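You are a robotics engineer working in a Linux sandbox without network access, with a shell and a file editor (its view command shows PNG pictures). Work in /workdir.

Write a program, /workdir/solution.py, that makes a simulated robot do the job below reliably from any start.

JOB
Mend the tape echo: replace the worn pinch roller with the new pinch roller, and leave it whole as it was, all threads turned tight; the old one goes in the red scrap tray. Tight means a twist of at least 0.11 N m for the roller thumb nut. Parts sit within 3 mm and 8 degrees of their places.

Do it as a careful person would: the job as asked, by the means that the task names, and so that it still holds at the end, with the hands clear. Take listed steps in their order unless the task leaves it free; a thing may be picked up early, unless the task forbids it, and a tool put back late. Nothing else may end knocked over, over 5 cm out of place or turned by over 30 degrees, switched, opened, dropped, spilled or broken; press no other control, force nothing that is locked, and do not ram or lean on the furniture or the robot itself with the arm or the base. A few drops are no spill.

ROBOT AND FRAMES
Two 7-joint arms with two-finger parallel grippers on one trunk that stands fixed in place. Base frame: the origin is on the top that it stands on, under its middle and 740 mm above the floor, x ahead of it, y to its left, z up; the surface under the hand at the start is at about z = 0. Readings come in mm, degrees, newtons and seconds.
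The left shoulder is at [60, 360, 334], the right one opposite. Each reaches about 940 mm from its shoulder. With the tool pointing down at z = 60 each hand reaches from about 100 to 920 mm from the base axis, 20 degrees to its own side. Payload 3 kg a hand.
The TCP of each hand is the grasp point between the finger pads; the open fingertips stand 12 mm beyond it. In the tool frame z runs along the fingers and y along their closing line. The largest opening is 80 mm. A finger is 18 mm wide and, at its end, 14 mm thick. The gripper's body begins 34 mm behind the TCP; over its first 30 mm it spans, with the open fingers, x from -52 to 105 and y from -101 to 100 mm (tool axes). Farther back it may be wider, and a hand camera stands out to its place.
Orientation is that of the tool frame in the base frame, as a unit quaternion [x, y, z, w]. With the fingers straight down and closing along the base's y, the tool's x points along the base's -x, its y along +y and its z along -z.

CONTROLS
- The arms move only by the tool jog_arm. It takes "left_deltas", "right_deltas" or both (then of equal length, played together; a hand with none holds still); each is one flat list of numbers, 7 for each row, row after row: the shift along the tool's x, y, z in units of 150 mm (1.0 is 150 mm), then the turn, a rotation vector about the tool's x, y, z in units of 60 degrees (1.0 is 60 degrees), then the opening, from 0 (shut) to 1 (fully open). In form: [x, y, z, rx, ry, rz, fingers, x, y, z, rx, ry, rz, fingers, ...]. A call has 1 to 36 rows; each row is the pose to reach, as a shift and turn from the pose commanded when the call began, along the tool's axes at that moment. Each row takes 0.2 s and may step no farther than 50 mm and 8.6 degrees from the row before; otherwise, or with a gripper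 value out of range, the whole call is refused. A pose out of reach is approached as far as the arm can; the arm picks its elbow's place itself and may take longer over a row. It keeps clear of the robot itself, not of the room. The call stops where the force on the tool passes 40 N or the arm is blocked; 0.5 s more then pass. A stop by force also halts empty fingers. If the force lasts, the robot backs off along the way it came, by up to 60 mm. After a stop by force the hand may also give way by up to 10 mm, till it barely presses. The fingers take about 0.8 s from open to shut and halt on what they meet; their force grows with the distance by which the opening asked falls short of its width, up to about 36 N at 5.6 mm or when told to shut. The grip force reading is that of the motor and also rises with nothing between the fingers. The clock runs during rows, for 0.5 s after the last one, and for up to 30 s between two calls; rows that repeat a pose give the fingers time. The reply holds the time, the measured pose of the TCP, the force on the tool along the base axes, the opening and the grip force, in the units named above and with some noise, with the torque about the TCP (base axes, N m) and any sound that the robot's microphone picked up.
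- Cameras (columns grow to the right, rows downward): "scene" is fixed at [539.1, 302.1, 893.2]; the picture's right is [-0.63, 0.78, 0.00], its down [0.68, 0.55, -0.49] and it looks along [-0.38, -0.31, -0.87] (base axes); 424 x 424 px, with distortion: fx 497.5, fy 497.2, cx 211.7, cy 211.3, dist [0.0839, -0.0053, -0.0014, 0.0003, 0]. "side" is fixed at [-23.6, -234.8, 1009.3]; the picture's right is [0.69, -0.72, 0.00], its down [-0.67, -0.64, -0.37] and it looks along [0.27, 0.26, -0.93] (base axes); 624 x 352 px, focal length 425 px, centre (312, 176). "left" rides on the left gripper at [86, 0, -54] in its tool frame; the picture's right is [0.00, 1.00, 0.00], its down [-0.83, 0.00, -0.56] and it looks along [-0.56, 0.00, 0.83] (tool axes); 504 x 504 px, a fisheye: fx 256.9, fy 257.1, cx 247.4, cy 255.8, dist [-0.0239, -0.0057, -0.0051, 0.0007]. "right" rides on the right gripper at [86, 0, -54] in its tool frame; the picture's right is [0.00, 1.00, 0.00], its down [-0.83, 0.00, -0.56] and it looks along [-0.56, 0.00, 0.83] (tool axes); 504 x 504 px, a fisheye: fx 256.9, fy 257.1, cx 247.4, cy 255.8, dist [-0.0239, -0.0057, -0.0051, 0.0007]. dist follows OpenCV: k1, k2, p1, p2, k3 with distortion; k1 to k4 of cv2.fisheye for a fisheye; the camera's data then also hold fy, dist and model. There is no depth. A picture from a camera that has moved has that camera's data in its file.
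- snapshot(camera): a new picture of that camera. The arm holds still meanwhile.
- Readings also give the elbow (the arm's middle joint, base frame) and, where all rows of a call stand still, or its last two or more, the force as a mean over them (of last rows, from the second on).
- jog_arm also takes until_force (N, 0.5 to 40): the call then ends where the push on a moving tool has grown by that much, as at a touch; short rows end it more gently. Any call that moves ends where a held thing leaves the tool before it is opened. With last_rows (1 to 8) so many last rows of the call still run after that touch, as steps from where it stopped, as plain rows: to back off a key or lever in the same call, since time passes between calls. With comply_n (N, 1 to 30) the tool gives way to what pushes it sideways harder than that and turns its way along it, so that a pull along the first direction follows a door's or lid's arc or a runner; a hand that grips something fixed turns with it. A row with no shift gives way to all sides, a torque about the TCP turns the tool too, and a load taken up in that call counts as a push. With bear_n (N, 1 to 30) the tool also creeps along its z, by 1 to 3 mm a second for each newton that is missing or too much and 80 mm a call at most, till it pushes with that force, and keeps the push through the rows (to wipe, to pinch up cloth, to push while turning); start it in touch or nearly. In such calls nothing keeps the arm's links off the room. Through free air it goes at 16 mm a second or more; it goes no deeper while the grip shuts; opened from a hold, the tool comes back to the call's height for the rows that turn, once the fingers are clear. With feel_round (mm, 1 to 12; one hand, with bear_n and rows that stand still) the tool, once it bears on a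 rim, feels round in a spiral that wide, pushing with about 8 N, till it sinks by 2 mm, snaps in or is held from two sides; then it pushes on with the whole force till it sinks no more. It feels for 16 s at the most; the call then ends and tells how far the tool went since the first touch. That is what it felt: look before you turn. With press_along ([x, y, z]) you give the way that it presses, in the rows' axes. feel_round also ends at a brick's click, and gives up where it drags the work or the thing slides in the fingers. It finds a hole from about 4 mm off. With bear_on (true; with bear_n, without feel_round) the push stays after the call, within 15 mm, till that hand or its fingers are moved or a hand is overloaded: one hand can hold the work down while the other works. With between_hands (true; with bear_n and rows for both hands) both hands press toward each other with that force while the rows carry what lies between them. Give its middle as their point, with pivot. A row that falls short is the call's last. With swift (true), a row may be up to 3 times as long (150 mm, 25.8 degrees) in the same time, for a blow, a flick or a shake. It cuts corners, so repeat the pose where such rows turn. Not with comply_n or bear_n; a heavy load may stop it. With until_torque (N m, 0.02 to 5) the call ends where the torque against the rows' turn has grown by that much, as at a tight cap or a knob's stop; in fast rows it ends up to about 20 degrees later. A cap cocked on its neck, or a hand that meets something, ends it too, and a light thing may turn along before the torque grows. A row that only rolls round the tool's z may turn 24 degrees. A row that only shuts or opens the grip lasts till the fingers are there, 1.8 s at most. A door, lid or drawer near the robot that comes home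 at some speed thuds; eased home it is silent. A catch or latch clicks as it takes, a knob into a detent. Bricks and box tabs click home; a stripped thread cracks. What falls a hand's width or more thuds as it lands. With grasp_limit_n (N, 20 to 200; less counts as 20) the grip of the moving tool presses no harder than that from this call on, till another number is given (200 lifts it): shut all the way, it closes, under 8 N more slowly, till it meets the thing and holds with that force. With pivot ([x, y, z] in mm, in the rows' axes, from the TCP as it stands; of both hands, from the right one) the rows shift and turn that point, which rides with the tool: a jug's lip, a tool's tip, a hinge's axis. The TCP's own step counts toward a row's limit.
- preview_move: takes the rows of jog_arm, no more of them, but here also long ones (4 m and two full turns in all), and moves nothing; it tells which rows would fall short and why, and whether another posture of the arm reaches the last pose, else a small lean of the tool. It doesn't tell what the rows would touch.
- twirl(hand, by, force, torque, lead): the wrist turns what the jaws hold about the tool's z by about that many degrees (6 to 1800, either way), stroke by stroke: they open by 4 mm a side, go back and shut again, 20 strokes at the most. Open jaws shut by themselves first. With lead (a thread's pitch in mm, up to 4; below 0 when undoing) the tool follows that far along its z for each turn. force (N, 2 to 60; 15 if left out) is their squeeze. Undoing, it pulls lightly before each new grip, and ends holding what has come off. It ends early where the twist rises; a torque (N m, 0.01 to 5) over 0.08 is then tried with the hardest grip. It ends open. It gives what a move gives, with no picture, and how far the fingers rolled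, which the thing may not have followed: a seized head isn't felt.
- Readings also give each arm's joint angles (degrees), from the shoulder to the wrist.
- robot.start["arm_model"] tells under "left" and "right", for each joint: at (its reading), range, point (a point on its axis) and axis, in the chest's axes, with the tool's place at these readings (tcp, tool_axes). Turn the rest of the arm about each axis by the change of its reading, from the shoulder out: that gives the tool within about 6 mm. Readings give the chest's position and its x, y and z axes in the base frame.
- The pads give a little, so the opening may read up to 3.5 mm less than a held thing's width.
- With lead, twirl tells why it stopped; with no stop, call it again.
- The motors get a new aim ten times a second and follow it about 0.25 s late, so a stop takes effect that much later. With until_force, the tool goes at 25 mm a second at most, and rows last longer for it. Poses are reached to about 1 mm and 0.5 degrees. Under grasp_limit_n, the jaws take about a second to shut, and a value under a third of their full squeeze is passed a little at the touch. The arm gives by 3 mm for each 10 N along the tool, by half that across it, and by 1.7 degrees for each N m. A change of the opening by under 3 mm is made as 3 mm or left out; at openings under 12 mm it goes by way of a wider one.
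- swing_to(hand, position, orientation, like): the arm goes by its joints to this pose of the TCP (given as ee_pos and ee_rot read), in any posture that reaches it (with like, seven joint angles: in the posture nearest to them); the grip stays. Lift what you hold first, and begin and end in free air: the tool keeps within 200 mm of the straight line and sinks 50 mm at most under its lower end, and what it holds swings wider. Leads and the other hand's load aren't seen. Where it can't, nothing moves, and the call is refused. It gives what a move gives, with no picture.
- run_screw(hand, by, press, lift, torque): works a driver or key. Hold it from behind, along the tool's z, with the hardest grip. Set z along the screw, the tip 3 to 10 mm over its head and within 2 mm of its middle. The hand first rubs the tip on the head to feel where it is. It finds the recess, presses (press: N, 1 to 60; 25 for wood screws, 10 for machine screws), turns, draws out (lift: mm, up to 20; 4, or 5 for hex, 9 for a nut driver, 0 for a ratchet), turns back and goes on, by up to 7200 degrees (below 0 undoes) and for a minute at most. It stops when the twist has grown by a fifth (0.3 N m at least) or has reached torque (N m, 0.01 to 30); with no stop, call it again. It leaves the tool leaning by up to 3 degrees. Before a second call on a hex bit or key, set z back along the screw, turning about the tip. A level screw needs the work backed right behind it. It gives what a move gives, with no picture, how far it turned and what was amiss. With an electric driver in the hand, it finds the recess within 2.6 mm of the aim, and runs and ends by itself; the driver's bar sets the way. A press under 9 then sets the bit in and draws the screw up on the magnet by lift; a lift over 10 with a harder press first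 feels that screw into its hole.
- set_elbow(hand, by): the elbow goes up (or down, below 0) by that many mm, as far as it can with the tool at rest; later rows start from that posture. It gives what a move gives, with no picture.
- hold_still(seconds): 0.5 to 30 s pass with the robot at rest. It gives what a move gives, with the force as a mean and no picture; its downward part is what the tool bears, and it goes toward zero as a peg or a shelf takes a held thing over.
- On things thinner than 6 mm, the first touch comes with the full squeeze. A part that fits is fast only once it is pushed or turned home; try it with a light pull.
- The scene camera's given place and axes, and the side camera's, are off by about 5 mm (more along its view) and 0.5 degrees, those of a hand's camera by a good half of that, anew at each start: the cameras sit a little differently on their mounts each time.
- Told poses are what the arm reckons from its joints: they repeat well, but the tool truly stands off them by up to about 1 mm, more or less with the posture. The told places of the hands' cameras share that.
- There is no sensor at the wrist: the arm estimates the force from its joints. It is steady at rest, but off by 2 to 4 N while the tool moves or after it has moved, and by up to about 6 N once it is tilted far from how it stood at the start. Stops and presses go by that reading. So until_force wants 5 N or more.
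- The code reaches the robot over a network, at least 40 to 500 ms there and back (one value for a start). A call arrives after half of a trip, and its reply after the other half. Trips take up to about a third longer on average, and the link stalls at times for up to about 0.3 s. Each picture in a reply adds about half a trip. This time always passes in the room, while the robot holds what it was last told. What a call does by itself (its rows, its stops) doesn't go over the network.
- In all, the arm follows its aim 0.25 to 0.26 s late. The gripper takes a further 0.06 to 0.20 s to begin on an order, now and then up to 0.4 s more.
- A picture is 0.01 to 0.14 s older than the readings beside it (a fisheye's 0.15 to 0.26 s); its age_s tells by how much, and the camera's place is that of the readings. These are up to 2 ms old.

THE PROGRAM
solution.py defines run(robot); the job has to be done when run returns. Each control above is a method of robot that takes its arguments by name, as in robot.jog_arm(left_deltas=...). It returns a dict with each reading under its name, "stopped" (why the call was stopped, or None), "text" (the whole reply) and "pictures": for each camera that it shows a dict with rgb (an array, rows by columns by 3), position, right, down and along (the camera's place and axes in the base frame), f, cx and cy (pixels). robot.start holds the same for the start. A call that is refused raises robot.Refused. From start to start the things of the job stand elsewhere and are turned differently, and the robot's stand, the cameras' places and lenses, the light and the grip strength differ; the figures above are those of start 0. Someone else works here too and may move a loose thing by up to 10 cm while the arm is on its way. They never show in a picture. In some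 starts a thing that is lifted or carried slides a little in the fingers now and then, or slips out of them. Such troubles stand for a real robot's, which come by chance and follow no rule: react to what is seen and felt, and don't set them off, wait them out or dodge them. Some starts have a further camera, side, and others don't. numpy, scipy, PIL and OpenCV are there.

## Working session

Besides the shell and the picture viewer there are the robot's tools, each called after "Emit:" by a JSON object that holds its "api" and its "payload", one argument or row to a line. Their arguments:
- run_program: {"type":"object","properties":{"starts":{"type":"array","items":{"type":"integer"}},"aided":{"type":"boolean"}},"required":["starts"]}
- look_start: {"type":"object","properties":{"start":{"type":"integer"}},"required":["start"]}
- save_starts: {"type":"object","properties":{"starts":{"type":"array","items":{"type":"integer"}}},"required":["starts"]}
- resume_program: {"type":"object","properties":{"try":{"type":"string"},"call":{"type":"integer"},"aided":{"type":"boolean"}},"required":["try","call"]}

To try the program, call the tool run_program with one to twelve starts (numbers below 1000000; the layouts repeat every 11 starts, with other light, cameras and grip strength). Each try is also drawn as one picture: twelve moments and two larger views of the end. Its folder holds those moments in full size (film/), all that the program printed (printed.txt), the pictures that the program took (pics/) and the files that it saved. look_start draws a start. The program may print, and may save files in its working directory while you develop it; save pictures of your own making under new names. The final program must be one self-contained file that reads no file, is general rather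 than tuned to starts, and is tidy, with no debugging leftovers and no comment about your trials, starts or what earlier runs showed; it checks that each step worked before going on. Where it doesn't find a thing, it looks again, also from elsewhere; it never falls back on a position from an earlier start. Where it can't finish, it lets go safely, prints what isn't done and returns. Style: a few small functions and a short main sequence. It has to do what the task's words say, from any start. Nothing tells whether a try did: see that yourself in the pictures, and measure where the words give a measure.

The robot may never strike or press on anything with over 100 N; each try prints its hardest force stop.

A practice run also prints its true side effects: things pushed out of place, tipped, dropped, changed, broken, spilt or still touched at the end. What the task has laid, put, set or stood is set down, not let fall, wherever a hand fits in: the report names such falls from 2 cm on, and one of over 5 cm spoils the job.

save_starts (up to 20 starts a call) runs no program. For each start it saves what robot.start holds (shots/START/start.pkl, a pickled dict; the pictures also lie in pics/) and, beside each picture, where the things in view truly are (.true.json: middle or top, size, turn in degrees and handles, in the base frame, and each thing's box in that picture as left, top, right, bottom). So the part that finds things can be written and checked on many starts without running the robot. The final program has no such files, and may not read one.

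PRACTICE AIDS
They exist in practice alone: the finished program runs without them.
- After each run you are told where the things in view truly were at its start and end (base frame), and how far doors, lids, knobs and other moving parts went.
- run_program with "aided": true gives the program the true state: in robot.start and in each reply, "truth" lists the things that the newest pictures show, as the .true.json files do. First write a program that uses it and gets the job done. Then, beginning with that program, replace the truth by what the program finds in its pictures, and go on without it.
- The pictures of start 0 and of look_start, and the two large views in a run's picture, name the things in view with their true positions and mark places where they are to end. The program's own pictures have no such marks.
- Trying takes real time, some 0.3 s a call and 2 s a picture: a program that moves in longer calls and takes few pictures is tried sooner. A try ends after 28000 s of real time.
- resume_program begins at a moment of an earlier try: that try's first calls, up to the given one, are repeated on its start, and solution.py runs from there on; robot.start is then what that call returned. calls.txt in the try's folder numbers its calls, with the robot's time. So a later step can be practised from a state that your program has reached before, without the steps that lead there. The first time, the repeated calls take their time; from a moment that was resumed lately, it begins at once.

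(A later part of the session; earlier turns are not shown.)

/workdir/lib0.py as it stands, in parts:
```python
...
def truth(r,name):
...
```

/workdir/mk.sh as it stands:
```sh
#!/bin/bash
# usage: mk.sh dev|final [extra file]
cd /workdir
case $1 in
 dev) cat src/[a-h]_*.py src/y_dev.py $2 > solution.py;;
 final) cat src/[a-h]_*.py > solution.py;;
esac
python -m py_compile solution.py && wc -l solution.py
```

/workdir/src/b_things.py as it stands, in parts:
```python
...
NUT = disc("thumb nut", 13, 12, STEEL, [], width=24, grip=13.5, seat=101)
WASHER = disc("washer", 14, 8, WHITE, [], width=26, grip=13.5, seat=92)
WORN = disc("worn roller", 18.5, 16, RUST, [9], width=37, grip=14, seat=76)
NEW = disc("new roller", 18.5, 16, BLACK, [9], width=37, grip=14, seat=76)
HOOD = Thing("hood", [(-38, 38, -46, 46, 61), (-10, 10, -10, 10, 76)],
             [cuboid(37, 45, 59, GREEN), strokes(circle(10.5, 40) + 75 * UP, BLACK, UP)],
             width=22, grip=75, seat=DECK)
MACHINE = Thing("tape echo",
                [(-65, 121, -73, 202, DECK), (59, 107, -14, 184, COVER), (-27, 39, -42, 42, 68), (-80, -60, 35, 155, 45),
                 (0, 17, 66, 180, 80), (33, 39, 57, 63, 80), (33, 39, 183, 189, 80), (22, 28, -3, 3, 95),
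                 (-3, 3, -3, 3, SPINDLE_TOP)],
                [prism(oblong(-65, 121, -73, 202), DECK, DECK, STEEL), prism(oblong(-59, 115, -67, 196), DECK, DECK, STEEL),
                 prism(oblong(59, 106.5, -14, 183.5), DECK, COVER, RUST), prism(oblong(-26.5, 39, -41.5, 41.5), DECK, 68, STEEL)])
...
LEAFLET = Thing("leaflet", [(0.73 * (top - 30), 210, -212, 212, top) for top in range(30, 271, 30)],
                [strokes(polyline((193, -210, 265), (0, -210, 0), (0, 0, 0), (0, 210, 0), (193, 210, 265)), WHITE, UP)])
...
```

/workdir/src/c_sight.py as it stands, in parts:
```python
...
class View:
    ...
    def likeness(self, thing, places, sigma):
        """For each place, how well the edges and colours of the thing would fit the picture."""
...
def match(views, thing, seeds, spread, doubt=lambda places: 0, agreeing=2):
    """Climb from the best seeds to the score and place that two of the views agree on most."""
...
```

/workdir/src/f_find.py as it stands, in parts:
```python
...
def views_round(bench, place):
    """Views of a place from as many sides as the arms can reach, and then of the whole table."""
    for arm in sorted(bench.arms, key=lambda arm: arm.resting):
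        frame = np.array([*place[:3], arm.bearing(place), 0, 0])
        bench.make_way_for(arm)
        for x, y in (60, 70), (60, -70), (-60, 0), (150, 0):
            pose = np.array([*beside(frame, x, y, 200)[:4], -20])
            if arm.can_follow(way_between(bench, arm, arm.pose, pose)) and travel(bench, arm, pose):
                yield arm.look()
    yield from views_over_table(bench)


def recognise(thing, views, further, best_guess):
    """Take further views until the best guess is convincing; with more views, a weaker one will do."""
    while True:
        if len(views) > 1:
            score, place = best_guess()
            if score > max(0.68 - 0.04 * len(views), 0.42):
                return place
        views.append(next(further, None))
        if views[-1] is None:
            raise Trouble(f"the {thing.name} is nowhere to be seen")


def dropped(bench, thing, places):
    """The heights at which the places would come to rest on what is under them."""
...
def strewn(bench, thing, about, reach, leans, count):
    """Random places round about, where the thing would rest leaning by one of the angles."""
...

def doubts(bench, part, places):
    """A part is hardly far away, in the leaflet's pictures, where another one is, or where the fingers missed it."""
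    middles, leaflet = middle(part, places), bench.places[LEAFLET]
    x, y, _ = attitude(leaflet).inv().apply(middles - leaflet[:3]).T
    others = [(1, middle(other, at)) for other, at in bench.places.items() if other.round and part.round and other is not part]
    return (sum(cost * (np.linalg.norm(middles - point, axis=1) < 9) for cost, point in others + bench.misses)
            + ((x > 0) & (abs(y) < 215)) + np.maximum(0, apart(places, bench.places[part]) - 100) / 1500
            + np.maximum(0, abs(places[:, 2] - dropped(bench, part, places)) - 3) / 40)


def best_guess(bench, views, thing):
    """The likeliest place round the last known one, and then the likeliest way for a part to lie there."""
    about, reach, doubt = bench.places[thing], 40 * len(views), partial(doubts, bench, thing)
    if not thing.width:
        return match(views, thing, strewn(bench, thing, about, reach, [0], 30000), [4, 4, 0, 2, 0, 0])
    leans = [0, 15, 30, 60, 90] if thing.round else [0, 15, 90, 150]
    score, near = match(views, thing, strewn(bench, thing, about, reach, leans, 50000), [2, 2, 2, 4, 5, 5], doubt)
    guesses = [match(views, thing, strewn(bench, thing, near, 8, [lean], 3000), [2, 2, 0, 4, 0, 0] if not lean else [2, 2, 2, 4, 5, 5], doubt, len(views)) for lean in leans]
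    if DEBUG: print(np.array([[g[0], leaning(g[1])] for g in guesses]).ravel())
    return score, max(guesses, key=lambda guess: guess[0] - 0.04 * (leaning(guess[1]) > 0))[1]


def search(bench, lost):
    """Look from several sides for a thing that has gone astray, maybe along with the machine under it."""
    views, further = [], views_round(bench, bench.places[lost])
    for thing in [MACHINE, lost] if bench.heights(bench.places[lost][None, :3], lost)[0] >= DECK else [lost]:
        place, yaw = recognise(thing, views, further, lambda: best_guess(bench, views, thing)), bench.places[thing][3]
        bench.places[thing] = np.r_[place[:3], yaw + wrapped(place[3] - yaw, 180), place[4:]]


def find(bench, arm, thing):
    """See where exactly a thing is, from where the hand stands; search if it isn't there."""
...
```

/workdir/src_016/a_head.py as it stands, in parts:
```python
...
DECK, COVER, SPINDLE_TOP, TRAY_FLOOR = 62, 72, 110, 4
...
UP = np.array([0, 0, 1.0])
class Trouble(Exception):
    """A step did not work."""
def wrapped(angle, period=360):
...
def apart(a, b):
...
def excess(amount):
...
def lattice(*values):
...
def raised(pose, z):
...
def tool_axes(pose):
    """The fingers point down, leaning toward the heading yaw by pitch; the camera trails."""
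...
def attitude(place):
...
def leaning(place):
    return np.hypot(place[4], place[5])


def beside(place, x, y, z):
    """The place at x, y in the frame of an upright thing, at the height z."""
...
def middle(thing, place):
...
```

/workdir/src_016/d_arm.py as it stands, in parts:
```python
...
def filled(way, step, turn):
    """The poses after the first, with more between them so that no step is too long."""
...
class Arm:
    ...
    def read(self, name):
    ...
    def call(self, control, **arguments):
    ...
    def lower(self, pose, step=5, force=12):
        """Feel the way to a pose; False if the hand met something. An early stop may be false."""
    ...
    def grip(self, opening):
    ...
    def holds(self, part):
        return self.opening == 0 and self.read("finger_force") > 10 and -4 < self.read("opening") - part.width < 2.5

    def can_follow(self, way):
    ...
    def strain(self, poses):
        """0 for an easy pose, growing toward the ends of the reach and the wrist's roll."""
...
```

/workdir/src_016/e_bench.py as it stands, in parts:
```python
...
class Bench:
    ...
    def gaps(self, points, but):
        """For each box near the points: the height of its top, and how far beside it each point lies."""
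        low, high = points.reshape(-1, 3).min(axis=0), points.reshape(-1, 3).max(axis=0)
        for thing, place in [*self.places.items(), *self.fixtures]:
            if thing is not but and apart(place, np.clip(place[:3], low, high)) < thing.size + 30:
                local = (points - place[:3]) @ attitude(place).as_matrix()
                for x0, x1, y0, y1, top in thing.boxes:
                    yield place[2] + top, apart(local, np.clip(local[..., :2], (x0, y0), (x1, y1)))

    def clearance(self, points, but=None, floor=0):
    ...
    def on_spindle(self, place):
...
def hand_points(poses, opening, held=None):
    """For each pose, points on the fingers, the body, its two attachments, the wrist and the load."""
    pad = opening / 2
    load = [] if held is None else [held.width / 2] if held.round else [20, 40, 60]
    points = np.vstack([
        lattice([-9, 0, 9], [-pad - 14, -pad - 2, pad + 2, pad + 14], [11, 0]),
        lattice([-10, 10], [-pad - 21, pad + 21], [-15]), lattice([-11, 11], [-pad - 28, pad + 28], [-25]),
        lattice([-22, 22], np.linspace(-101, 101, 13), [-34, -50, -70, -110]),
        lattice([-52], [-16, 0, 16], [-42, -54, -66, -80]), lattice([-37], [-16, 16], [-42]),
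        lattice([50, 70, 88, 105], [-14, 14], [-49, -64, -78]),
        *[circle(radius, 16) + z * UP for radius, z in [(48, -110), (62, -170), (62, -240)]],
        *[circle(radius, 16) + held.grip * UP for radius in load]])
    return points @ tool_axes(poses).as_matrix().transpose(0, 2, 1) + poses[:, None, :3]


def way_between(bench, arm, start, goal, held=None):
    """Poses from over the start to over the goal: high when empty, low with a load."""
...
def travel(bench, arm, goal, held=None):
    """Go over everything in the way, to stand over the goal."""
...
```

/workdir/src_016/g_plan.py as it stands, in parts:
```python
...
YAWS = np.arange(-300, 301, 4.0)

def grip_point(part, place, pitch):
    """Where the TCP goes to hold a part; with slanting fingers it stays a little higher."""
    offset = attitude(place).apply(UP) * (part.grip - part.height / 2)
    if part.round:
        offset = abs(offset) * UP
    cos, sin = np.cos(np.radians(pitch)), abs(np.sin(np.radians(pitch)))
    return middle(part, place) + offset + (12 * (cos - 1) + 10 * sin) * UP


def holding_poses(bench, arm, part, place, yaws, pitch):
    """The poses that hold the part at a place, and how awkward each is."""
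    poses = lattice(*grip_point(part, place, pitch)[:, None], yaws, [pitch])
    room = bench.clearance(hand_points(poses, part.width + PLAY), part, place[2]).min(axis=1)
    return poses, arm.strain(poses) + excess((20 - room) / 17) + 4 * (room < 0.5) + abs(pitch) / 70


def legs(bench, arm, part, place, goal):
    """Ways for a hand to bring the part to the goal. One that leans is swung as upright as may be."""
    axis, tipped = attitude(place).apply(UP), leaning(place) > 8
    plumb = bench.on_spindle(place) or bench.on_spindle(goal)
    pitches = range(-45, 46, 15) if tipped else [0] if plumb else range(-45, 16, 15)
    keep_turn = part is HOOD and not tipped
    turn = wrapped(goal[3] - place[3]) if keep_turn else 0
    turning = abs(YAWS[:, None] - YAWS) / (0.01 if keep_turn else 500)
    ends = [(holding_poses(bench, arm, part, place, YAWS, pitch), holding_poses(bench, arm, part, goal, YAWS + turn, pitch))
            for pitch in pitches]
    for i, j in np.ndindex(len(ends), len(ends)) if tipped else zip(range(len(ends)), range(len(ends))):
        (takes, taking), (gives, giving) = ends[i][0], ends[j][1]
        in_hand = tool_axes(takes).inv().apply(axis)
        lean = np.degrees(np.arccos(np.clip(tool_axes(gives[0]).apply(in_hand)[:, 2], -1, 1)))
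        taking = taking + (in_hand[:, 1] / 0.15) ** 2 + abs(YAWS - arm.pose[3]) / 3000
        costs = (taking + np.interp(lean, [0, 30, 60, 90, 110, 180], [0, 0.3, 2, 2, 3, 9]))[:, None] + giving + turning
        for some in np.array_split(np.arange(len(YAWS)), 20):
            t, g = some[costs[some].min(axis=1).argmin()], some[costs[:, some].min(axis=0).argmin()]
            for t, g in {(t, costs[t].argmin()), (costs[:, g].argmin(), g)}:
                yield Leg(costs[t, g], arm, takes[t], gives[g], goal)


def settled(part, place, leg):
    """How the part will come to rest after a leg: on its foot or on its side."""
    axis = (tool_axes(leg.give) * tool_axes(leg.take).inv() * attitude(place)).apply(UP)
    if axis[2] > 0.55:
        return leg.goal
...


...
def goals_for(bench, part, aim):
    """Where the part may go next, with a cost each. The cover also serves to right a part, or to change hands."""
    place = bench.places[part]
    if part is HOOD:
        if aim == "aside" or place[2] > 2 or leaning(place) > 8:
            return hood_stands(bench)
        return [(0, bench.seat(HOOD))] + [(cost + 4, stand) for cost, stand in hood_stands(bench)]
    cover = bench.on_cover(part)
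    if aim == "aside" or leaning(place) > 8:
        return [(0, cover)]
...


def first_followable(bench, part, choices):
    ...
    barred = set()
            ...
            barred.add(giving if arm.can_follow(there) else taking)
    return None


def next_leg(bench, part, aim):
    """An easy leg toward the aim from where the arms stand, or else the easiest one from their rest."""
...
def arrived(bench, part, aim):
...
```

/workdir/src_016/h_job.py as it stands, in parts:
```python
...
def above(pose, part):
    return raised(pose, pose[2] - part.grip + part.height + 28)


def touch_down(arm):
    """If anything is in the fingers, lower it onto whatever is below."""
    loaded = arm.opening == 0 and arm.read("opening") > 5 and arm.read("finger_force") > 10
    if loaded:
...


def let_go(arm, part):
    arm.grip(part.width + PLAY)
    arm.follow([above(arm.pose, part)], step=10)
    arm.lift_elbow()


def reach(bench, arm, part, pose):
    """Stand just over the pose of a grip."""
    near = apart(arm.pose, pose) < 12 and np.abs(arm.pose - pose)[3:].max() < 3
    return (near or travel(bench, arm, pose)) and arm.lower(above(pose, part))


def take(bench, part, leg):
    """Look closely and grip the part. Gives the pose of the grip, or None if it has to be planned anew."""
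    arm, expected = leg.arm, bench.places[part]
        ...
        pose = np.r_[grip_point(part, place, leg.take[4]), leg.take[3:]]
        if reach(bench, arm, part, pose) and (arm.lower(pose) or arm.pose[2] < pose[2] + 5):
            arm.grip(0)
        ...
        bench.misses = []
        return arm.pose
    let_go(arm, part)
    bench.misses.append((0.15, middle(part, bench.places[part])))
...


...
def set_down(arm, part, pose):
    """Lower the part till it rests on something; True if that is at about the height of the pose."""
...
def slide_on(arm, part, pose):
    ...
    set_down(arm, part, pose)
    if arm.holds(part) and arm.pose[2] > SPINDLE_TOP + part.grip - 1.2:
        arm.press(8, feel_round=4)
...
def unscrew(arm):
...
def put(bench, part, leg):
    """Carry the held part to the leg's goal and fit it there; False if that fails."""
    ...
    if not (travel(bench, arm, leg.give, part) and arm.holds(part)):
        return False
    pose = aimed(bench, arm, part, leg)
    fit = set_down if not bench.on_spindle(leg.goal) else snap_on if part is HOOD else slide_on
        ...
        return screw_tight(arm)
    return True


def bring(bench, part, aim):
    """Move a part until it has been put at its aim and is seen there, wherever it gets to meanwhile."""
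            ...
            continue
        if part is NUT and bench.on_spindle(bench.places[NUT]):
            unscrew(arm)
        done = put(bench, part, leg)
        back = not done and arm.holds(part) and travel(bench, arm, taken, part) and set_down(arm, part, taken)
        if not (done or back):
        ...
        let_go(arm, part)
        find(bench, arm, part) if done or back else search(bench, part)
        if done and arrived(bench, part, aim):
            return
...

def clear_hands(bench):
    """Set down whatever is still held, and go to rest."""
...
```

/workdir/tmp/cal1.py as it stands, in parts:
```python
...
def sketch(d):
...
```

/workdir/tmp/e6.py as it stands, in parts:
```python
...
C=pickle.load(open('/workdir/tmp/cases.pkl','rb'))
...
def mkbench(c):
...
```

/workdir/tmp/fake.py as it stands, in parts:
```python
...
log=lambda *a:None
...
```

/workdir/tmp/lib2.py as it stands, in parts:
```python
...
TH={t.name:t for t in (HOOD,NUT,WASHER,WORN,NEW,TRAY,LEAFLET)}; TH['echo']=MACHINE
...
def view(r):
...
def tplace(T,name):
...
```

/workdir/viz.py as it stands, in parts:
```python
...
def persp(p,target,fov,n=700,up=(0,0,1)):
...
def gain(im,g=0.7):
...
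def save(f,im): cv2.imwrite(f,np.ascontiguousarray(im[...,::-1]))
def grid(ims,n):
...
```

```bash
cd /workdir; python - <<'E'
p='/workdir/src/f_find.py'; s=open(p).read()
a=s.index('def best_guess'); b=s.index('def search')
s=s[:a]+'''def best_guess(bench, views, thing):
    """The likeliest place round the last known one; then the way of lying there that suits all views best."""
    about, reach, doubt = bench.places[thing], 40 * len(views), partial(doubts, bench, thing)
    if not thing.width:
        return match(views, thing, strewn(bench, thing, about, reach, [0], 30000), [4, 4, 0, 2, 0, 0])
    leans = [0, 15, 30, 60, 90] if thing.round else [0, 15, 90, 150]
    level, free = [2, 2, 0, 4, 0, 0], [2, 2, 2, 4, 5, 5]
    _, near = match(views, thing, strewn(bench, thing, about, reach, [0, 0, *leans], 60000), free, doubt)
    guesses = [match(views, thing, strewn(bench, thing, near, 8, [lean], 3000), free if lean else level, doubt, len(views))
               for lean in leans]
    if DEBUG: print(np.array([[g[0], leaning(g[1])] for g in guesses]).ravel())
    _, place = max(guesses, key=lambda guess: guess[0] - 0.04 * (leaning(guess[1]) > 0))
    return match(views, thing, place[None], np.zeros(6), doubt)


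'''+s[b:]
open(p,'w').write(s)
E
export OMP_NUM_THREADS=1 OPENBLAS_NUM_THREADS=1; timeout 575 python tmp/e6.py 2,3,4 disc
```

```text
  1 47 new ro t  0 z 80 d 37 | 2: ok 0.85 l  5 e  1 9s
  3 50 thumb  t  0 z107 d  1 | 2: ok 0.96 l  0 e  1 7s
  5 54 new ro t  0 z  8 d 63 | 2: ok 0.97 l  6 e  2 8s
  7 60 thumb  t159 z 72 d 31 | 2: ok 0.92 l 19 e  1 7s
 16 70 thumb  t157 z 72 d 32 | 2: XX 0.78 l 10 e 41 | 3: ok 0.83 l 20 e  1 | 4: ok 0.90 l 21 e  1 26s
 42 73 worn r t  0 z 84 d 19 | 2: ok 0.76 l  7 e  3 | 3: ok 0.80 l  7 e  2 | 4: ok 0.89 l 10 e  2 33s
 44 73 new ro t  0 z  8 d 59 | 2: ok 1.00 l  0 e  1 | 3: ok 0.99 l  0 e  0 | 4: ok 1.00 l  0 e  0 31s
 45 73 new ro t  0 z 80 d 36 | 2: ok 0.73 l  0 e  0 | 3: ok 0.73 l  0 e  1 | 4: ok 0.76 l  0 e  0 34s
 46 73 new ro t 41 z 80 d 72 | 2: ok 0.77 l 34 e  2 | 3: ok 0.74 l 39 e  0 | 4: ok 0.74 l 39 e  1 33s
 58 75 washer t  0 z 96 d 18 | 2: ok 1.05 l  0 e  1 | 3: ok 1.04 l  0 e  1 | 4: ok 1.08 l  0 e  1 27s
 59 75 washer t180 z 76 d 23 | 2: ok 1.18 l  0 e  1 | 3: ok 1.17 l  0 e  1 | 4: ok 1.17 l  0 e  1 26s
 60 75 washer t180 z 76 d  9 | 2: ok 1.16 l  0 e  1 | 3: ok 1.15 l  0 e  1 | 4: ok 1.15 l  0 e  1 26s
 61 75 worn r t  0 z 80 d 39 | 2: ok 0.92 l  0 e  1 | 3: ok 0.92 l  0 e  1 | 4: ok 0.92 l  0 e  0 33s
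 89 77 worn r t  0 z  8 d 55 | 2: ok 1.00 l  0 e  1 | 3: ok 1.03 l  0 e  1 | 4: ok 1.02 l  0 e  1 34s
 90 77 new ro t  0 z  8 d 33 | 2: ok 0.89 l  0 e  1 | 3: ok 0.88 l  0 e  1 | 4: ok 0.88 l  0 e  1 33s
 91 77 thumb  t158 z 72 d 43 | 2: XX 0.83 l 15 e 41 | 3: XX 0.89 l 11 e 47 | 4: XX 0.92 l 19 e 40 27s
 93 78 worn r t  0 z 84 d  1 | 2: XX 0.82 l 14 e  2 | 3: ok 0.81 l  8 e  2 | 4: ok 0.80 l  6 e  3 33s
 94 78 worn r t  0 z 70 d 62 | 2: ok 1.00 l  1 e  2 | 3: ok 0.99 l  3 e  2 | 4: ok 1.00 l  3 e  2 32s
102 79 new ro t  0 z  8 d  2 | 2: ok 0.85 l  0 e  1 | 3: ok 0.95 l  0 e  1 | 4: ok 0.95 l  0 e  1 34s
106 80 washer t 20 z 71 d  1 | 2: ok 1.17 l 20 e  1 | 3: ok 1.17 l 21 e  1 | 4: ok 1.17 l 19 e  1 27s
110 80 thumb  t180 z 74 d 26 | 2: ok 1.00 l  0 e  0 | 3: ok 1.00 l  0 e  0 | 4: ok 1.00 l  0 e  0 27s
112 80 thumb  t 57 z 75 d 31 | 2: XX 0.84 l 19 e 54 | 3: XX 0.84 l 18 e 54 | 4: XX 0.87 l 14 e 52 27s
113 80 washer t 10 z 74 d 49 | 2: ok 1.12 l  9 e  0 | 3: ok 1.18 l  8 e  1 | 4: ok 1.17 l  8 e  0 27s
114 80 washer t 20 z 71 d  2 | 2: ok 1.17 l 19 e  1 | 3: ok 1.16 l 21 e  1 | 4: ok 1.17 l 20 e  1 28s
```

```bash
cd /workdir; python - <<'E'
p='/workdir/src/f_find.py'; s=open(p).read()
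a=s.index('def doubts'); b=s.index('def best_guess')
s=s[:a]+'''def doubts(bench, part, places):
    """What speaks against each place of a part."""
    middles, leaflet = middle(part, places), bench.places[LEAFLET]
    x, y, _ = attitude(leaflet).inv().apply(middles - leaflet[:3]).T
    printed = (x > 0) & (abs(y) < 215)
    far = np.maximum(0, apart(places, bench.places[part]) - 100) / 1500
    unsupported = np.maximum(0, abs(places[:, 2] - dropped(bench, part, places)) - 3) / 40
    missed = sum(cost * (apart(places, pose) < 12) for cost, pose in bench.misses)
    askew_on_spindle = (apart(places, bench.places[MACHINE]) < 12) & (leaning(places) > 8)
    taken = sum(np.linalg.norm(middles - middle(other, at), axis=1) < 9
                for other, at in bench.places.items() if other.round and other is not part)
    return printed + far + unsupported + missed + part.round * (taken + askew_on_spindle)


'''+s[b:]
s=s.replace("0.04 * (leaning","0.06 * (leaning")
open(p,'w').write(s)
p='/workdir/src/a_head.py'; s=open(p).read()
s=s.replace("np.hypot(place[4], place[5])","np.hypot(place[..., 4], place[..., 5])")
open(p,'w').write(s)
p='/workdir/src/b_things.py'; s=open(p).read()
s=s.replace("(-3, 3, -3, 3, SPINDLE_TOP)]","(-6, 6, -6, 6, NEW.seat), (-3, 3, -3, 3, SPINDLE_TOP)]")
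open(p,'w').write(s)
E
export OMP_NUM_THREADS=1 OPENBLAS_NUM_THREADS=1; timeout 575 python tmp/e6.py 2,3,4 disc 1 3 5 7 16 42 91 93 94 112 58 46
```

```text
  1 47 new ro t  0 z 80 d 37 | 2: ok 0.80 l  0 e  1 9s
  3 50 thumb  t  0 z107 d  1 | 2: ok 0.96 l  0 e  1 7s
  5 54 new ro t  0 z  8 d 63 | 2: ok 0.97 l  6 e  2 9s
  7 60 thumb  t159 z 72 d 31 | 2: ok 0.92 l 19 e  1 7s
 16 70 thumb  t157 z 72 d 32 | 2: XX 0.70 l  0 e 40 | 3: ok 0.83 l 20 e  1 | 4: ok 0.90 l 21 e  1 27s
 42 73 worn r t  0 z 84 d 19 | 2: ok 0.79 l  0 e  1 | 3: ok 0.77 l  0 e  1 | 4: ok 0.82 l  0 e  1 34s
 91 77 thumb  t158 z 72 d 43 | 2: XX 0.72 l  0 e 39 | 3: XX 0.87 l  7 e 47 | 4: XX 0.77 l  0 e 39 28s
 93 78 worn r t  0 z 84 d  1 | 2: ok 0.78 l  0 e  2 | 3: ok 0.85 l  0 e  2 | 4: ok 0.83 l  0 e  2 35s
 94 78 worn r t  0 z 70 d 62 | 2: ok 0.94 l  0 e  1 | 3: ok 0.99 l  3 e  2 | 4: ok 1.00 l  3 e  2 34s
112 80 thumb  t 57 z 75 d 31 | 2: XX 0.70 l  0 e 53 | 3: XX 0.73 l  0 e 53 | 4: XX 0.72 l  0 e 53 28s
 58 75 washer t  0 z 96 d 18 | 2: ok 1.05 l  0 e  1 | 3: ok 1.04 l  0 e  1 | 4: ok 1.08 l  0 e  1 27s
 46 73 new ro t 41 z 80 d 72 | 2: ok 0.77 l 34 e  2 | 3: ok 0.74 l 39 e  0 | 4: ok 0.74 l 39 e  1 34s
```

```bash
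cd /workdir; cat > tmp/e7.py <<'E'
from e6 import *
ims=[]
for i in map(int,sys.argv[1:]):
    c=C[i]; th=TH[c['name']]; b=mkbench(c); V=[view(r) for r in c['recs']]; t=c['t']; tilt=min(t['tilt'],180-t['tilt']) if th.round else t['tilt']
    a=np.radians(np.arange(0,360,10)); seeds=np.array([[*t['centre'][:2],t['centre'][2]-th.height/2,0,tilt*np.cos(x),tilt*np.sin(x)] for x in a])
    s,q=match(V,th,seeds,[1,1,1,0,3,3]); s2,p=best_guess(b,V,th)
    for nm,z in('true',q),('got',p): print(i,nm,z,'each',np.array([v.likeness(th,z[None],.5)[0] for v in V]),'doubt',doubts(b,th,z[None]),'drop',dropped(b,th,z[None]),'off spindle %.1f'%apart(z,b.places[MACHINE]))
    for r in c['recs'][:4]: ims.append(viz.gain(viz.persp(viz.rec(r['f'])['pic'],t['centre'],40,350),.6))
viz.save('/workdir/tmp/a.png',viz.grid(ims,4))
E
cd tmp; python e7.py 16 91 112
```

```text
16 true [299.27  43.77  64.92   0.    -5.81  18.18] each [0.57 0.91 0.74 0.89] doubt [0.] drop [66.38] off spindle 54.9
16 got [299.57  43.67  65.17 283.1   -7.84  19.22] each [0.61 0.89 0.76 0.91] doubt [0.] drop [66.36] off spindle 55.0
91 true [ 218.86 -136.94   65.53    0.     13.61    8.42] each [0.77 0.42 0.56 0.87] doubt [0.02] drop [69.48] off spindle 44.0
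91 got [ 178.79 -133.12  100.     68.38    0.      0.  ] each [0.98 0.46 0.49 0.56] doubt [0.] drop [100.] off spindle 4.0
112 true [ 290.79 -153.33   69.15    0.    -20.4   -53.31] each [0.79 0.81 0.82 0.53] doubt [0.] drop [69.54] off spindle 55.1
112 got [ 238.49 -143.62  100.    -95.24    0.      0.  ] each [0.64 0.64 0.53 0.79] doubt [0.] drop [100.] off spindle 1.9
```

View /workdir/tmp/a.png

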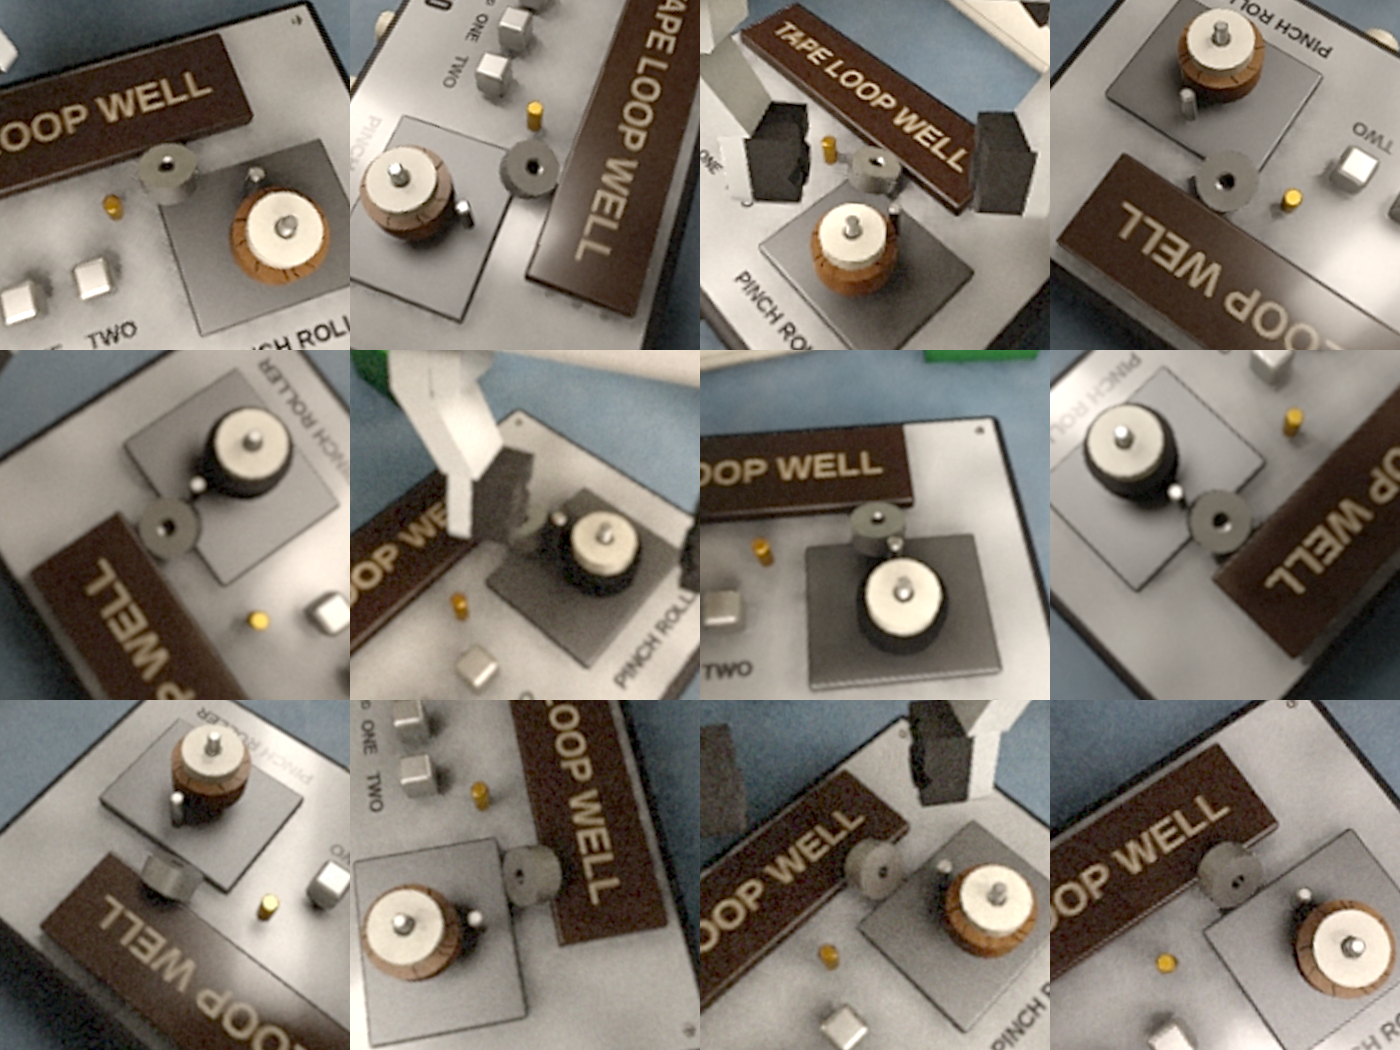

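```bash
cd /workdir; python - <<'E'
def edit(p,*pairs):
    p='/workdir/src/'+p; s=open(p).read()
    for a,b in pairs:
        assert s.count(a)==1,(p,a,s.count(a)); s=s.replace(a,b)
    open(p,'w').write(s)
edit('f_find.py',
("""    askew_on_spindle = (apart(places, bench.places[MACHINE]) < 12) & (leaning(places) > 8)
""","""    mistaken = (apart(places, bench.places[MACHINE]) < 14) * ((leaning(places) > 8) + 0.15 * (part is NUT))
"""),
("(taken + askew_on_spindle)","(taken + mistaken)"),
('"""What speaks against each place of a part."""','"""What speaks against each place of a part. On the spindle no disc leans, and the washer looks like the nut."""'),
("(60, 70), (60, -70), (-60, 0), (150, 0)","(60, 70), (60, -70), (150, 0), (-60, 0)"),
("if len(views) > 1:","if len(views) > 2:"),
("    if DEBUG: print(np.array([[g[0], leaning(g[1])] for g in guesses]).ravel())\n",""),
)
edit('d_arm.py',
("""        return self.opening == 0 and self.read("finger_force") > 10 and -4 < self.read("opening") - part.width < 2.5
""","""        least = 0.7 if part is HOOD else part.width - 4
        return self.opening == 0 and self.read("finger_force") > 10 and least < self.read("opening") < part.width + 2.5
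"""))
edit('e_bench.py',
("""                local = (points - place[:3]) @ attitude(place).as_matrix()
                for x0, x1, y0, y1, top in thing.boxes:
                    yield place[2] + top, apart(local, np.clip(local[..., :2], (x0, y0), (x1, y1)))
""","""                local = (points - place[:3]) @ attitude(beside(place, 0, 0, 0)).as_matrix()
                foot = place[2] + thing.size / 3 * (leaning(place) > 8)
                for x0, x1, y0, y1, top in thing.boxes:
                    yield foot + top, apart(local, np.clip(local[..., :2], (x0, y0), (x1, y1)))
"""),
("lattice([-9, 0, 9], [-pad - 14, -pad - 2, pad + 2, pad + 14], [11, 0]),","lattice([-9, -3, 3, 9], np.outer([-1, 1], pad + np.array([1, 7, 14])).ravel(), [11]),\n        lattice([-9, 9], [-pad - 14, pad + 14], [0]),"),
)
edit('g_plan.py',
('''    """Where the TCP goes to hold a part; with slanting fingers it stays a little higher."""
    offset = attitude(place).apply(UP) * (part.grip - part.height / 2)
    if part.round:
        offset = abs(offset) * UP
''','''    """Where the TCP goes to hold a part; with slanting fingers it stays a little higher.
    The hood is held by its knob, or by an upright wall if it lies on that."""
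    x, y, z = attitude(place).as_matrix().T
    offset = z * (part.grip - part.height / 2)
    if part.round:
        offset = abs(offset) * UP
    elif overturned(part, place):
        offset = (36 * x if abs(x[2]) < abs(y[2]) else 44 * y) - 30 * z
'''),
("def grip_point(","def overturned(part, place):\n    return part is HOOD and leaning(place) > 120\n\n\ndef grip_point("),
("""    return poses, arm.strain(poses) + excess((20 - room) / 17) + 4 * (room < 0.5) + abs(pitch) / 70
""","""    tried = sum((apart(place, pose) < 12) & (abs(wrapped(yaws - pose[3], 180)) < 15) for _, pose in bench.misses)
    return poses, arm.strain(poses) + excess((20 - room) / 17) + 4 * (room < 1.5) + abs(pitch) / 70 + 1.5 * tried
"""),
("range(-45, 46, 15) if tipped","range(-45, 31, 15) if tipped"),
("""        taking = taking + (in_hand[:, 1] / 0.15) ** 2 + abs(YAWS - arm.pose[3]) / 3000
""","""        rim_in_way = overturned(part, place) * (in_hand[:, 2] < 0.65)
        taking = taking + (in_hand[:, 1] / (0.3 if part.round else 0.1)) ** 2 + 9 * rim_in_way + abs(YAWS - arm.pose[3]) / 3000
"""),
("def settled(part, place, leg):",'''def hanging(part, place, take, give):
    """How far under the TCP the part reaches, once it is swung from one pose of the hand to the other."""
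    points = attitude(place).apply(part.sketch[:, 0] - part.height / 2 * UP) + middle(part, place) - take[:3]
    return -(tool_axes(give) * tool_axes(take).inv()).apply(points)[:, 2].min()


def settled(part, place, leg):'''),
)
edit('h_job.py',
("""    return raised(pose, pose[2] - part.grip + part.height + 28)
""","""    \"\"\"The pose drawn back along the fingers till they are clear of the part.\"\"\"
    along = tool_axes(pose).apply(UP)
    return pose + np.r_[along / along[2] * (part.height - part.grip + 28), 0, 0]
"""),
("""arm.read("opening") > 5 and""","""arm.read("opening") > 0.7 and"""),
("""    near = apart(arm.pose, pose) < 12 and np.abs(arm.pose - pose)[3:].max() < 3
    return (near or travel(bench, arm, pose)) and arm.lower(above(pose, part))
""","""    over = above(pose, part)
    near = apart(arm.pose, over) < 12 and np.abs(arm.pose - over)[3:].max() < 3
    return (near or travel(bench, arm, over)) and arm.lower(over)
"""),
("(arm.lower(pose) or arm.pose[2] < pose[2] + 5)","(arm.lower(pose) or arm.pose[2] < pose[2] + part.height - part.grip + 9)"),
("""    let_go(arm, part)
    bench.misses.append((0.15, middle(part, bench.places[part])))
""","""    bench.misses.append((0.05 if arm.opening else 0.15, np.r_[bench.places[part][:3], leg.take[3]]))
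    let_go(arm, part)
"""),
("""        if part is NUT and bench.on_spindle(bench.places[NUT]):
            unscrew(arm)
        done = put(bench, part, leg)
""","""        place = bench.places[part]
        if part is NUT and bench.on_spindle(place):
            unscrew(arm)
        foot = leg.goal[2] - (part.width - part.height) / 2 * (leaning(leg.goal) > 0)
        done = put(bench, part, leg._replace(give=raised(leg.give, foot + hanging(part, place, taken, leg.give))))
"""),
("""        find(bench, arm, part) if done or back else search(bench, part)
""","""        tumbled = part is HOOD and leaning(place) > 8
        find(bench, arm, part) if (done or back) and not tumbled else search(bench, part)
"""),
)
E
sed -n '/^def settled/,/^def hood_stands/p;/^def next_leg/,/^def arrived/p' src/g_plan.py; cat tmp/fake.py
```

```text
def settled(part, place, leg):
    """How the part will come to rest after a leg: on its foot or on its side."""
    axis = (tool_axes(leg.give) * tool_axes(leg.take).inv() * attitude(place)).apply(UP)
    if axis[2] > 0.55:
        return leg.goal
    lean = 90 * np.cross(UP, axis)[:2] / np.hypot(*axis[:2])
    return np.array([*leg.goal[:2], leg.goal[2] + (part.width - part.height) / 2, 0, *lean])


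def hood_stands(bench):
def next_leg(bench, part, aim):
    """An easy leg toward the aim from where the arms stand, or else the easiest one from their rest."""
    place = bench.places[part]
    choices = sorted((leg._replace(cost=leg.cost + cost + 0.2 * arm.resting) for cost, goal in goals_for(bench, part, aim)
                      for arm in bench.arms for leg in legs(bench, arm, part, place, goal)), key=lambda leg: leg.cost)
    for limit in min(choices[0].cost + 1, 15), 15:
        leg = first_followable(bench, part, [leg for leg in choices if leg.cost < limit])
        if leg:
            return leg._replace(goal=settled(part, place, leg))
        for arm in bench.arms:
            arm.rest()
    raise Trouble(f"no hand can move the {part.name}")


def arrived(bench, part, aim):
import sys,json,glob,pickle,time,os
os.chdir('/workdir/tmp'); sys.path[:0]=['/workdir']
import viz
exec(open('/workdir/solution.py').read())
I=pickle.load(open('index.pkl','rb')); CAL=pickle.load(open('cal_c.pkl','rb'))
log=lambda *a:None
class Rb: Refused=Exception
ims=[]
for n in range(34,45):
    rs=[r for r in I if r['run']=='012_start%d'%n and r['note'] is None]
    rb=Rb(); rb.start=pickle.load(open(f'/workdir/shots/{n%11}/start.pkl','rb'))
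    it=iter(rs)
    def look(s):
        r=next(it); return View(viz.rec(r['f'])['pic'],Rotation.from_quat(r['last']['ee_rot']).apply(CAL[r['run'],r['side']][0]))
    Arm.look=look; Arm.calibrate=lambda s:None
    Arm.follow=lambda s,way,**k:(setattr(s,'pose',way[-1]),setattr(s,'resting',False),True)[2] if len(way) else True
    Arm.can_follow=lambda s,way:True
    Arm.rest=lambda s:(setattr(s,'pose',np.array([340,1.08*s.shoulder[1],620,0,0.])),setattr(s,'resting',True))
    b=Bench(rb); t=time.time(); survey(b)
    print(n%11,'machine',b.places[MACHINE],'%.1f'%(time.time()-t),len(b.fixtures))
    g=lattice(range(-100,760,4),range(-820,820,4),[0]).reshape(215,-1,3); H=b.heights(g,None,limit=1000)
    im=cv2.applyColorMap(np.uint8(np.clip(H*1.5,0,255)),cv2.COLORMAP_TURBO)
    for part,aim in ((HOOD,'aside'),(NUT,'aside'),(WASHER,'aside'),(WORN,'tray'),(NEW,'seat'),(WASHER,'seat'),(NUT,'seat'),(HOOD,'seat')):
        for k in range(3):
            t=time.time(); leg=next_leg(b,part,aim); t=time.time()-t
            w=np.array(way_between(b,leg.arm,leg.take,leg.give,part))
            if part in (HOOD,WORN,NEW) and not (part is HOOD and aim=='seat'): print('    ',part.name,leg.arm.side,'%.2f'%leg.cost,leg.take,leg.give,'%.1fs'%t,np.round(w[::2,2]-part.grip).astype(int))
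            else: print('    ',part.name,leg.arm.side,'%.2f'%leg.cost,end=';' if part is not HOOD else '\n')
            b.places[part]=leg.goal; leg.arm.follow([leg.give])
            if aim=='aside' and part is HOOD: cv2.circle(im,(int(leg.goal[1]+820)//4,int(leg.goal[0]+100)//4),12,(255,255,255))
            if arrived(b,part,aim): break
    ims.append(im)
cv2.imwrite('a.png',viz.grid(ims,3))
```

```bash
cd /workdir; python - <<'E'
p='/workdir/src/h_job.py'; s=open(p).read()
a=s.index('def bring'); b=s.index('def clear_hands')
s=s[:a]+'''def deliver(bench, part, leg):
    """Put the gripped part at the leg's goal, or failing that back, and see where it has got to."""
    arm, taken, place = leg.arm, leg.arm.pose, bench.places[part]
    if part is NUT and bench.on_spindle(place):
        unscrew(arm)
    give = raised(leg.give, leg.goal[2] + hanging(part, place, taken, leg.give))
    done = put(bench, part, leg._replace(give=give))
    back = not done and arm.holds(part) and travel(bench, arm, taken, part) and set_down(arm, part, taken)
    if not (done or back):
        touch_down(arm)
    if not back:
        bench.places[part] = np.r_[arm.pose[:2], settled(part, place, leg)[2:]]
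    let_go(arm, part)
    if (done or back) and (part.round or leaning(place) < 8):
        find(bench, arm, part)
    else:
        search(bench, part)
    return done


def bring(bench, part, aim):
    """Move a part until it has been put at its aim and is seen there, wherever it gets to meanwhile."""
    for _ in range(24):
        leg = next_leg(bench, part, aim)
        if take(bench, part, leg) and deliver(bench, part, leg) and arrived(bench, part, aim):
            return
    raise Trouble(f"the {part.name} does not get to its place")


'''+s[b:]
def rep(a,b):
    global s
    assert s.count(a)==1,a; s=s.replace(a,b)
rep('"""Look closely and grip the part. Gives the pose of the grip, or None if it has to be planned anew."""','"""Look closely and grip the part; False if the grip has to be planned anew."""')
rep("> 7:\n            return None","> 7:\n            return False")
rep("        return arm.pose\n","        return True\n")
rep("    search(bench, part)\n    return None","    search(bench, part)\n    return False")
rep("SPINDLE_TOP + part.grip - 1.2","pose[2] + SPINDLE_TOP - part.seat - 1.2")
open(p,'w').write(s)
p='/workdir/src/g_plan.py'; s=open(p).read()
rep("return leg._replace(goal=settled(part, place, leg))","return leg")
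open(p,'w').write(s)
E
cat > tmp/drops.py <<'E'

# ---- drop practice: the fingers open by chance during a carry
_chance = np.random.default_rng()
_put, _count = put, {}
def put(bench, part, leg):
    arm = leg.arm
    _count[part] = _count.get(part, 0)
    if _chance.random() < _P[part] and leaning(bench.places[part]) < 8 and _count[part] < _MAX[part]:
        _count[part] += 1
        way = way_between(bench, arm, arm.pose, leg.give, part)
        up = filled([arm.pose, way[0]], 15, 7.5)
        poses = up + filled(way, 25, 7.5)
        k = int(min(len(up) + _chance.integers(3, 9) if part is HOOD else _chance.integers(3, 13), len(poses) - 1))
        rows = arm.rows(poses[:k + 2])
        flat = list(rows.values())[0]
        for i in range(max(k - 2, 0), len(flat) // 7): flat[7 * i + 6] = (part.width + 12) / 80
        log('   DROP', part.name, 'row', k, 'of', len(poses))
        arm.call('jog_arm', **rows)
        arm.grip(0)
        if not arm.holds(part): return False
    return _put(bench, part, leg)
_P = {HOOD: 0.8, NUT: 0.7, WASHER: 0.6, WORN: 0.5, NEW: 0.5}
_MAX = {HOOD: 1, NUT: 2, WASHER: 2, WORN: 1, NEW: 1}
_search2 = search
def search(bench, thing):
    try: _search2(bench, thing)
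    except Trouble as e:
        log('   NOTFOUND', e); raise
    t = bench.robot.truth.get(thing.name)
    if t and thing.width:
        p = bench.places[thing]; tilt = min(t['tilt'], 180 - t['tilt']) if thing.round else t['tilt']
        e = middle(thing, p) - t['centre']; l = leaning(p); l = min(l, abs(180 - l)) if thing.round else l
        wrong = np.abs(e).max() > 7 or abs(l - tilt) > 20
        log('   RESULT', thing.name, 'WRONG' if wrong else 'right', e, 'lean %.0f' % leaning(p), 'true', t['centre'], t['tilt'])
E
./mk.sh dev tmp/drops.py; export OMP_NUM_THREADS=1; sed -i 's/b.places\[part\]=leg.goal;/b.places[part]=settled(part,b.places[part],leg);/' tmp/fake.py; ./mk.sh final; timeout 560 python tmp/fake.py 2>&1 | cut -c1-260 | grep -vE "thumb|washer" | head -70
```

```text
992 solution.py
880 solution.py
1 machine [241.75922928 -47.76536979   0.          15.4632662    0.
   0.        ] 18.1 407
     hood left 0.85 [247.54203881 -46.16564671 137.          12.           0.        ] [ 325. -190.   75.   12.    0.] 1.1s [127 127 127  82  76]
     new roller left 0.35 [ 204.81265871 -281.88846028   14.         -184.            0.        ] [ 241.75922928  -47.76536979   90.         -184.            0.        ] 1.1s [ 24  28  47  76  82 124 124]
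2 machine [257.69470167  36.27071764   0.           6.35022981   0.
   0.        ] 19.2 454
     hood left 1.02 [263.6578879   36.93435154 137.           8.           0.        ] [ 295. -115.   75.    8.    0.] 1.1s [127 127 127 127  76]
     new roller right 1.01 [117.74296984   6.89561624  14.          44.           0.        ] [257.69470167  36.27071764  90.          28.           0.        ] 1.0s [ 73  76  79 124 124]
3 machine [ 237.79012054 -145.68642666    0.          -28.51964817    0.
    0.        ] 18.6 344
     hood left 1.25 [ 243.06204112 -148.55118727  137.          -28.            0.        ] [415.  80.  75. -28.   0.] 1.2s [127 127 127  94  94  94  94  94]
     worn roller right 0.65 [379.95006995 -57.91086751  86.          60.           0.        ] [278.53538851 179.27862621  18.          60.           0.        ] 0.8s [91 94 94 94 76 49 49 49]
     new roller right 0.62 [ 429.5440352  -325.01079188   14.           60.            0.        ] [379.95006995 -57.91086751  86.          60.           0.        ] 1.0s [24 56 56 73 83 91 94 94]
     new roller left 0.23 [379.95006995 -57.91086751  86.         -28.           0.        ] [ 237.79012054 -145.68642666   90.          -28.            0.        ] 0.1s [ 91  94  94 121 124]
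4 machine [266.83377868  -0.61556527   0.          15.61473523   0.
   0.        ] 21.0 367
     hood right 0.71 [272.61233893   0.99943982 137.          16.           0.        ] [ 385. -130.   75.   16.    0.] 1.1s [127 127 127 127  82  76]
     new roller left 1.75 [ 171.12498001 -268.27393522   17.39230485  -12.          -30.        ] [307.74123893 161.37387789  89.39230485 -12.         -30.        ] 1.0s [ 83  24  44  76  92  94 129 132 132 124 102  94]
     new roller right 0.22 [307.74123893 161.37387789  86.          16.           0.        ] [266.83377868  -0.61556527  90.          16.           0.        ] 0.2s [ 91  94  94 121 124]
5 machine [200.65440595 -98.6595753    0.          -1.85625279   0.
   0.        ] 19.9 400
     hood left 1.83 [206.65125739 -98.85392763 137.         -20.           0.        ] [460. 260.  75. -20.   0.] 1.4s [127 127 127  94  94  86  86 104 104 134 134 134]
     worn roller right 0.65 [288.30769893  43.57579383  86.          28.           0.        ] [248.89237122 265.25770991  18.          28.           0.        ] 0.9s [91 91 86 73 49 49 46]
     new roller left 0.49 [ 294.37055399 -245.03775198   14.         -228.            0.        ] [ 200.65440595  -98.6595753    90.         -204.            0.        ] 1.1s [ 37  76  82 106 124 124]
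6 machine [178.49659412 -46.21859503   0.         -10.50606292   0.
   0.        ] 20.6 385
     hood left 1.69 [184.39600783 -47.31263245 137.         -12.           0.        ] [415. 230.  75. -12.   0.] 1.3s [127 127 127  94  94  94  94  86  76  24]
     worn roller right 0.66 [286.54438816  81.21638526  86.         124.           0.        ] [208.39650394 254.43457095  18.         124.           0.        ] 1.0s [86 94 94 94 73 49]
     new roller left 0.23 [ 248.75310775 -246.66944966   14.          -40.            0.        ] [178.49659412 -46.21859503  90.         -32.           0.        ] 1.2s [ 28  37  73  79 106 124 124]
7 machine [ 278.10474565 -309.96563953    0.            4.92934578    0.
    0.        ] 21.5 373
     hood left 1.31 [ 284.08255415 -309.45007621  137.            4.            0.        ] [340. -10.  75.   4.   0.] 1.3s [127 127 127  94  94  94  94  94  76]
     new roller right 1.92 [ 206.7831115  -556.1269264    17.39230485  -44.          -30.        ] [ 348.33831625 -158.36997481   89.39230485  -28.          -30.        ] 1.1s [ 24  24  24  24  76  86 105 106 106 102 102  94]
     new roller left 0.22 [ 348.33831625 -158.36997481   86.            4.            0.        ] [ 278.10474565 -309.96563953   90.            4.            0.        ] 0.2s [ 91  94  94 121 124]
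8 machine [224.72161274 -29.55389947   0.         -16.97779261   0.
   0.        ] 20.7 360
     hood left 0.97 [230.46012077 -31.30590563 137.         -16.           0.        ] [ 220. -190.   75.  -16.    0.] 1.2s [127 127 127 106  76]
     new roller left 0.20 [ 382.83963379 -256.50911372   14.            0.            0.        ] [224.72161274 -29.55389947  90.           0.           0.        ] 1.1s [ 24  28  73  76  83 106 121 124]
9 machine [ 269.52202916 -214.5039761     0.            7.67872495    0.
    0.        ] 21.1 445
     hood left 1.34 [ 275.46822646 -213.70226687  137.            8.            0.        ] [340.  80.  75.   8.   0.] 1.3s [127 127 127  94  94  94  94  94  76]
     worn roller right 0.68 [332.40311878 -59.71389706  86.         132.           0.        ] [ 93.37378081 148.50901096  18.         132.           0.        ] 0.8s [86 94 94 94 73 31 49 73 49]
     new roller left 0.54 [120.17043401 -72.47130332  14.           0.           0.        ] [ 269.52202916 -214.5039761    90.            0.            0.        ] 1.0s [ 24  76  76  82  91 124]
10 machine [ 287.7298193  -168.59554584    0.           22.14666149    0.
    0.        ] 19.9 426
     hood left 0.91 [ 293.28715087 -166.33367364  137.           12.            0.        ] [ 355. -310.   75.   12.    0.] 1.2s [127 127 127 106  76]
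     worn roller right 0.67 [309.9443278   -3.00413419  86.         124.           0.        ] [197.80701305 191.00668571  18.         124.           0.        ] 0.9s [86 91 91 49 49 49 46]
     new roller left 0.95 [ 224.63884995 -383.43805259   14.         -188.            0.        ] [ 287.7298193  -168.59554584   90.         -180.            0.        ] 1.1s [ 28  28  73  79 121 124 124]
0 machine [ 169.97271996 -133.60614364    0.          -12.86604525    0.
    0.        ] 18.9 446
     hood left 1.29 [ 175.82207991 -134.94217811  137.          -12.            0.        ] [ 415. -280.   75.  -12.    0.] 1.2s [127 127 127 109  86  76  24  24]
     worn roller right 0.65 [283.17636571 -10.72842155  86.          60.           0.        ] [306.92173746 205.17344751  18.          60.           0.        ] 0.8s [91 91 91 73 49 49 46]
     new roller left 0.48 [ 260.70664777 -286.96135771   14.         -228.            0.        ] [ 169.97271996 -133.60614364   90.         -212.            0.        ] 1.1s [ 73  76  83 106 124 124]
```

```bash
cd /workdir/tmp; cat > e8.py <<'E'
from e6 import *
def f(r):
    place=r['note'][2]; span=range(-12,13,2)
    s,p=match([view(r)],HOOD,place+lattice(span,span,[0],1.5*np.arange(-4,5,2),[0],[0]),[1.5,1.5,0,1.5,0,0])
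    t=tplace(r['T'],'hood'); return [s,*(p-t)[:2],wrapped(p[3]-t[3],180),t[2]]
def g(rs):
    V=[view(r) for r in rs[:3]]; T={}
    for r in rs: T.update(r['T'])
    if 'hood' not in T: return [np.nan]*4
    t=tplace(T,'hood'); s,p=match(V,HOOD,lattice(range(40,700,12),range(-700,700,12),[DECK],range(-90,90,15),[0],[0]),[4,4,0,3,0,0])
    return [s,*(p-t)[:2],wrapped(p[3]-t[3],180)]
R=[r for r in I if r['note'] and r['note'][:2]==('find','hood') and 'hood' in r['T'] and r['T']['hood']['tilt']<2 and r['run'][:3] in('013','015') and leaning(r['note'][2])==0 and apart(r['note'][2],tplace(r['T'],'hood'))<10]
from multiprocessing import Pool
cv2.setNumThreads(1)
with Pool(2) as P:
    a=np.array(P.map(f,R)); print(len(a),'find: min/med score',a[:,0].min(),np.median(a[:,0]),'err rms',a[:,1:4].std(0),'max',abs(a[:,1:4]).max(0))
    S=[[r for r in I if r['run']==k and r['note'] is None] for k in sorted({r['run'] for r in I if r['run'][:3] in('015','016')})]
    a=np.array(P.map(g,S)); print(np.nanmin(a[:,0]),np.nanmax(abs(a[:,1:]),0))
E
export OMP_NUM_THREADS=1; timeout 570 python e8.py
```

```text
93 find: min/med score 0.808226610428046 0.9794657257170641 err rms [0.54 0.48 0.51] max [1.45 1.27 1.61]
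0.7533180994978474 [3.86 6.55 1.2 ]
```

```bash
cd /workdir; ./mk.sh dev tmp/drops.py
```

```text
992 solution.py
```

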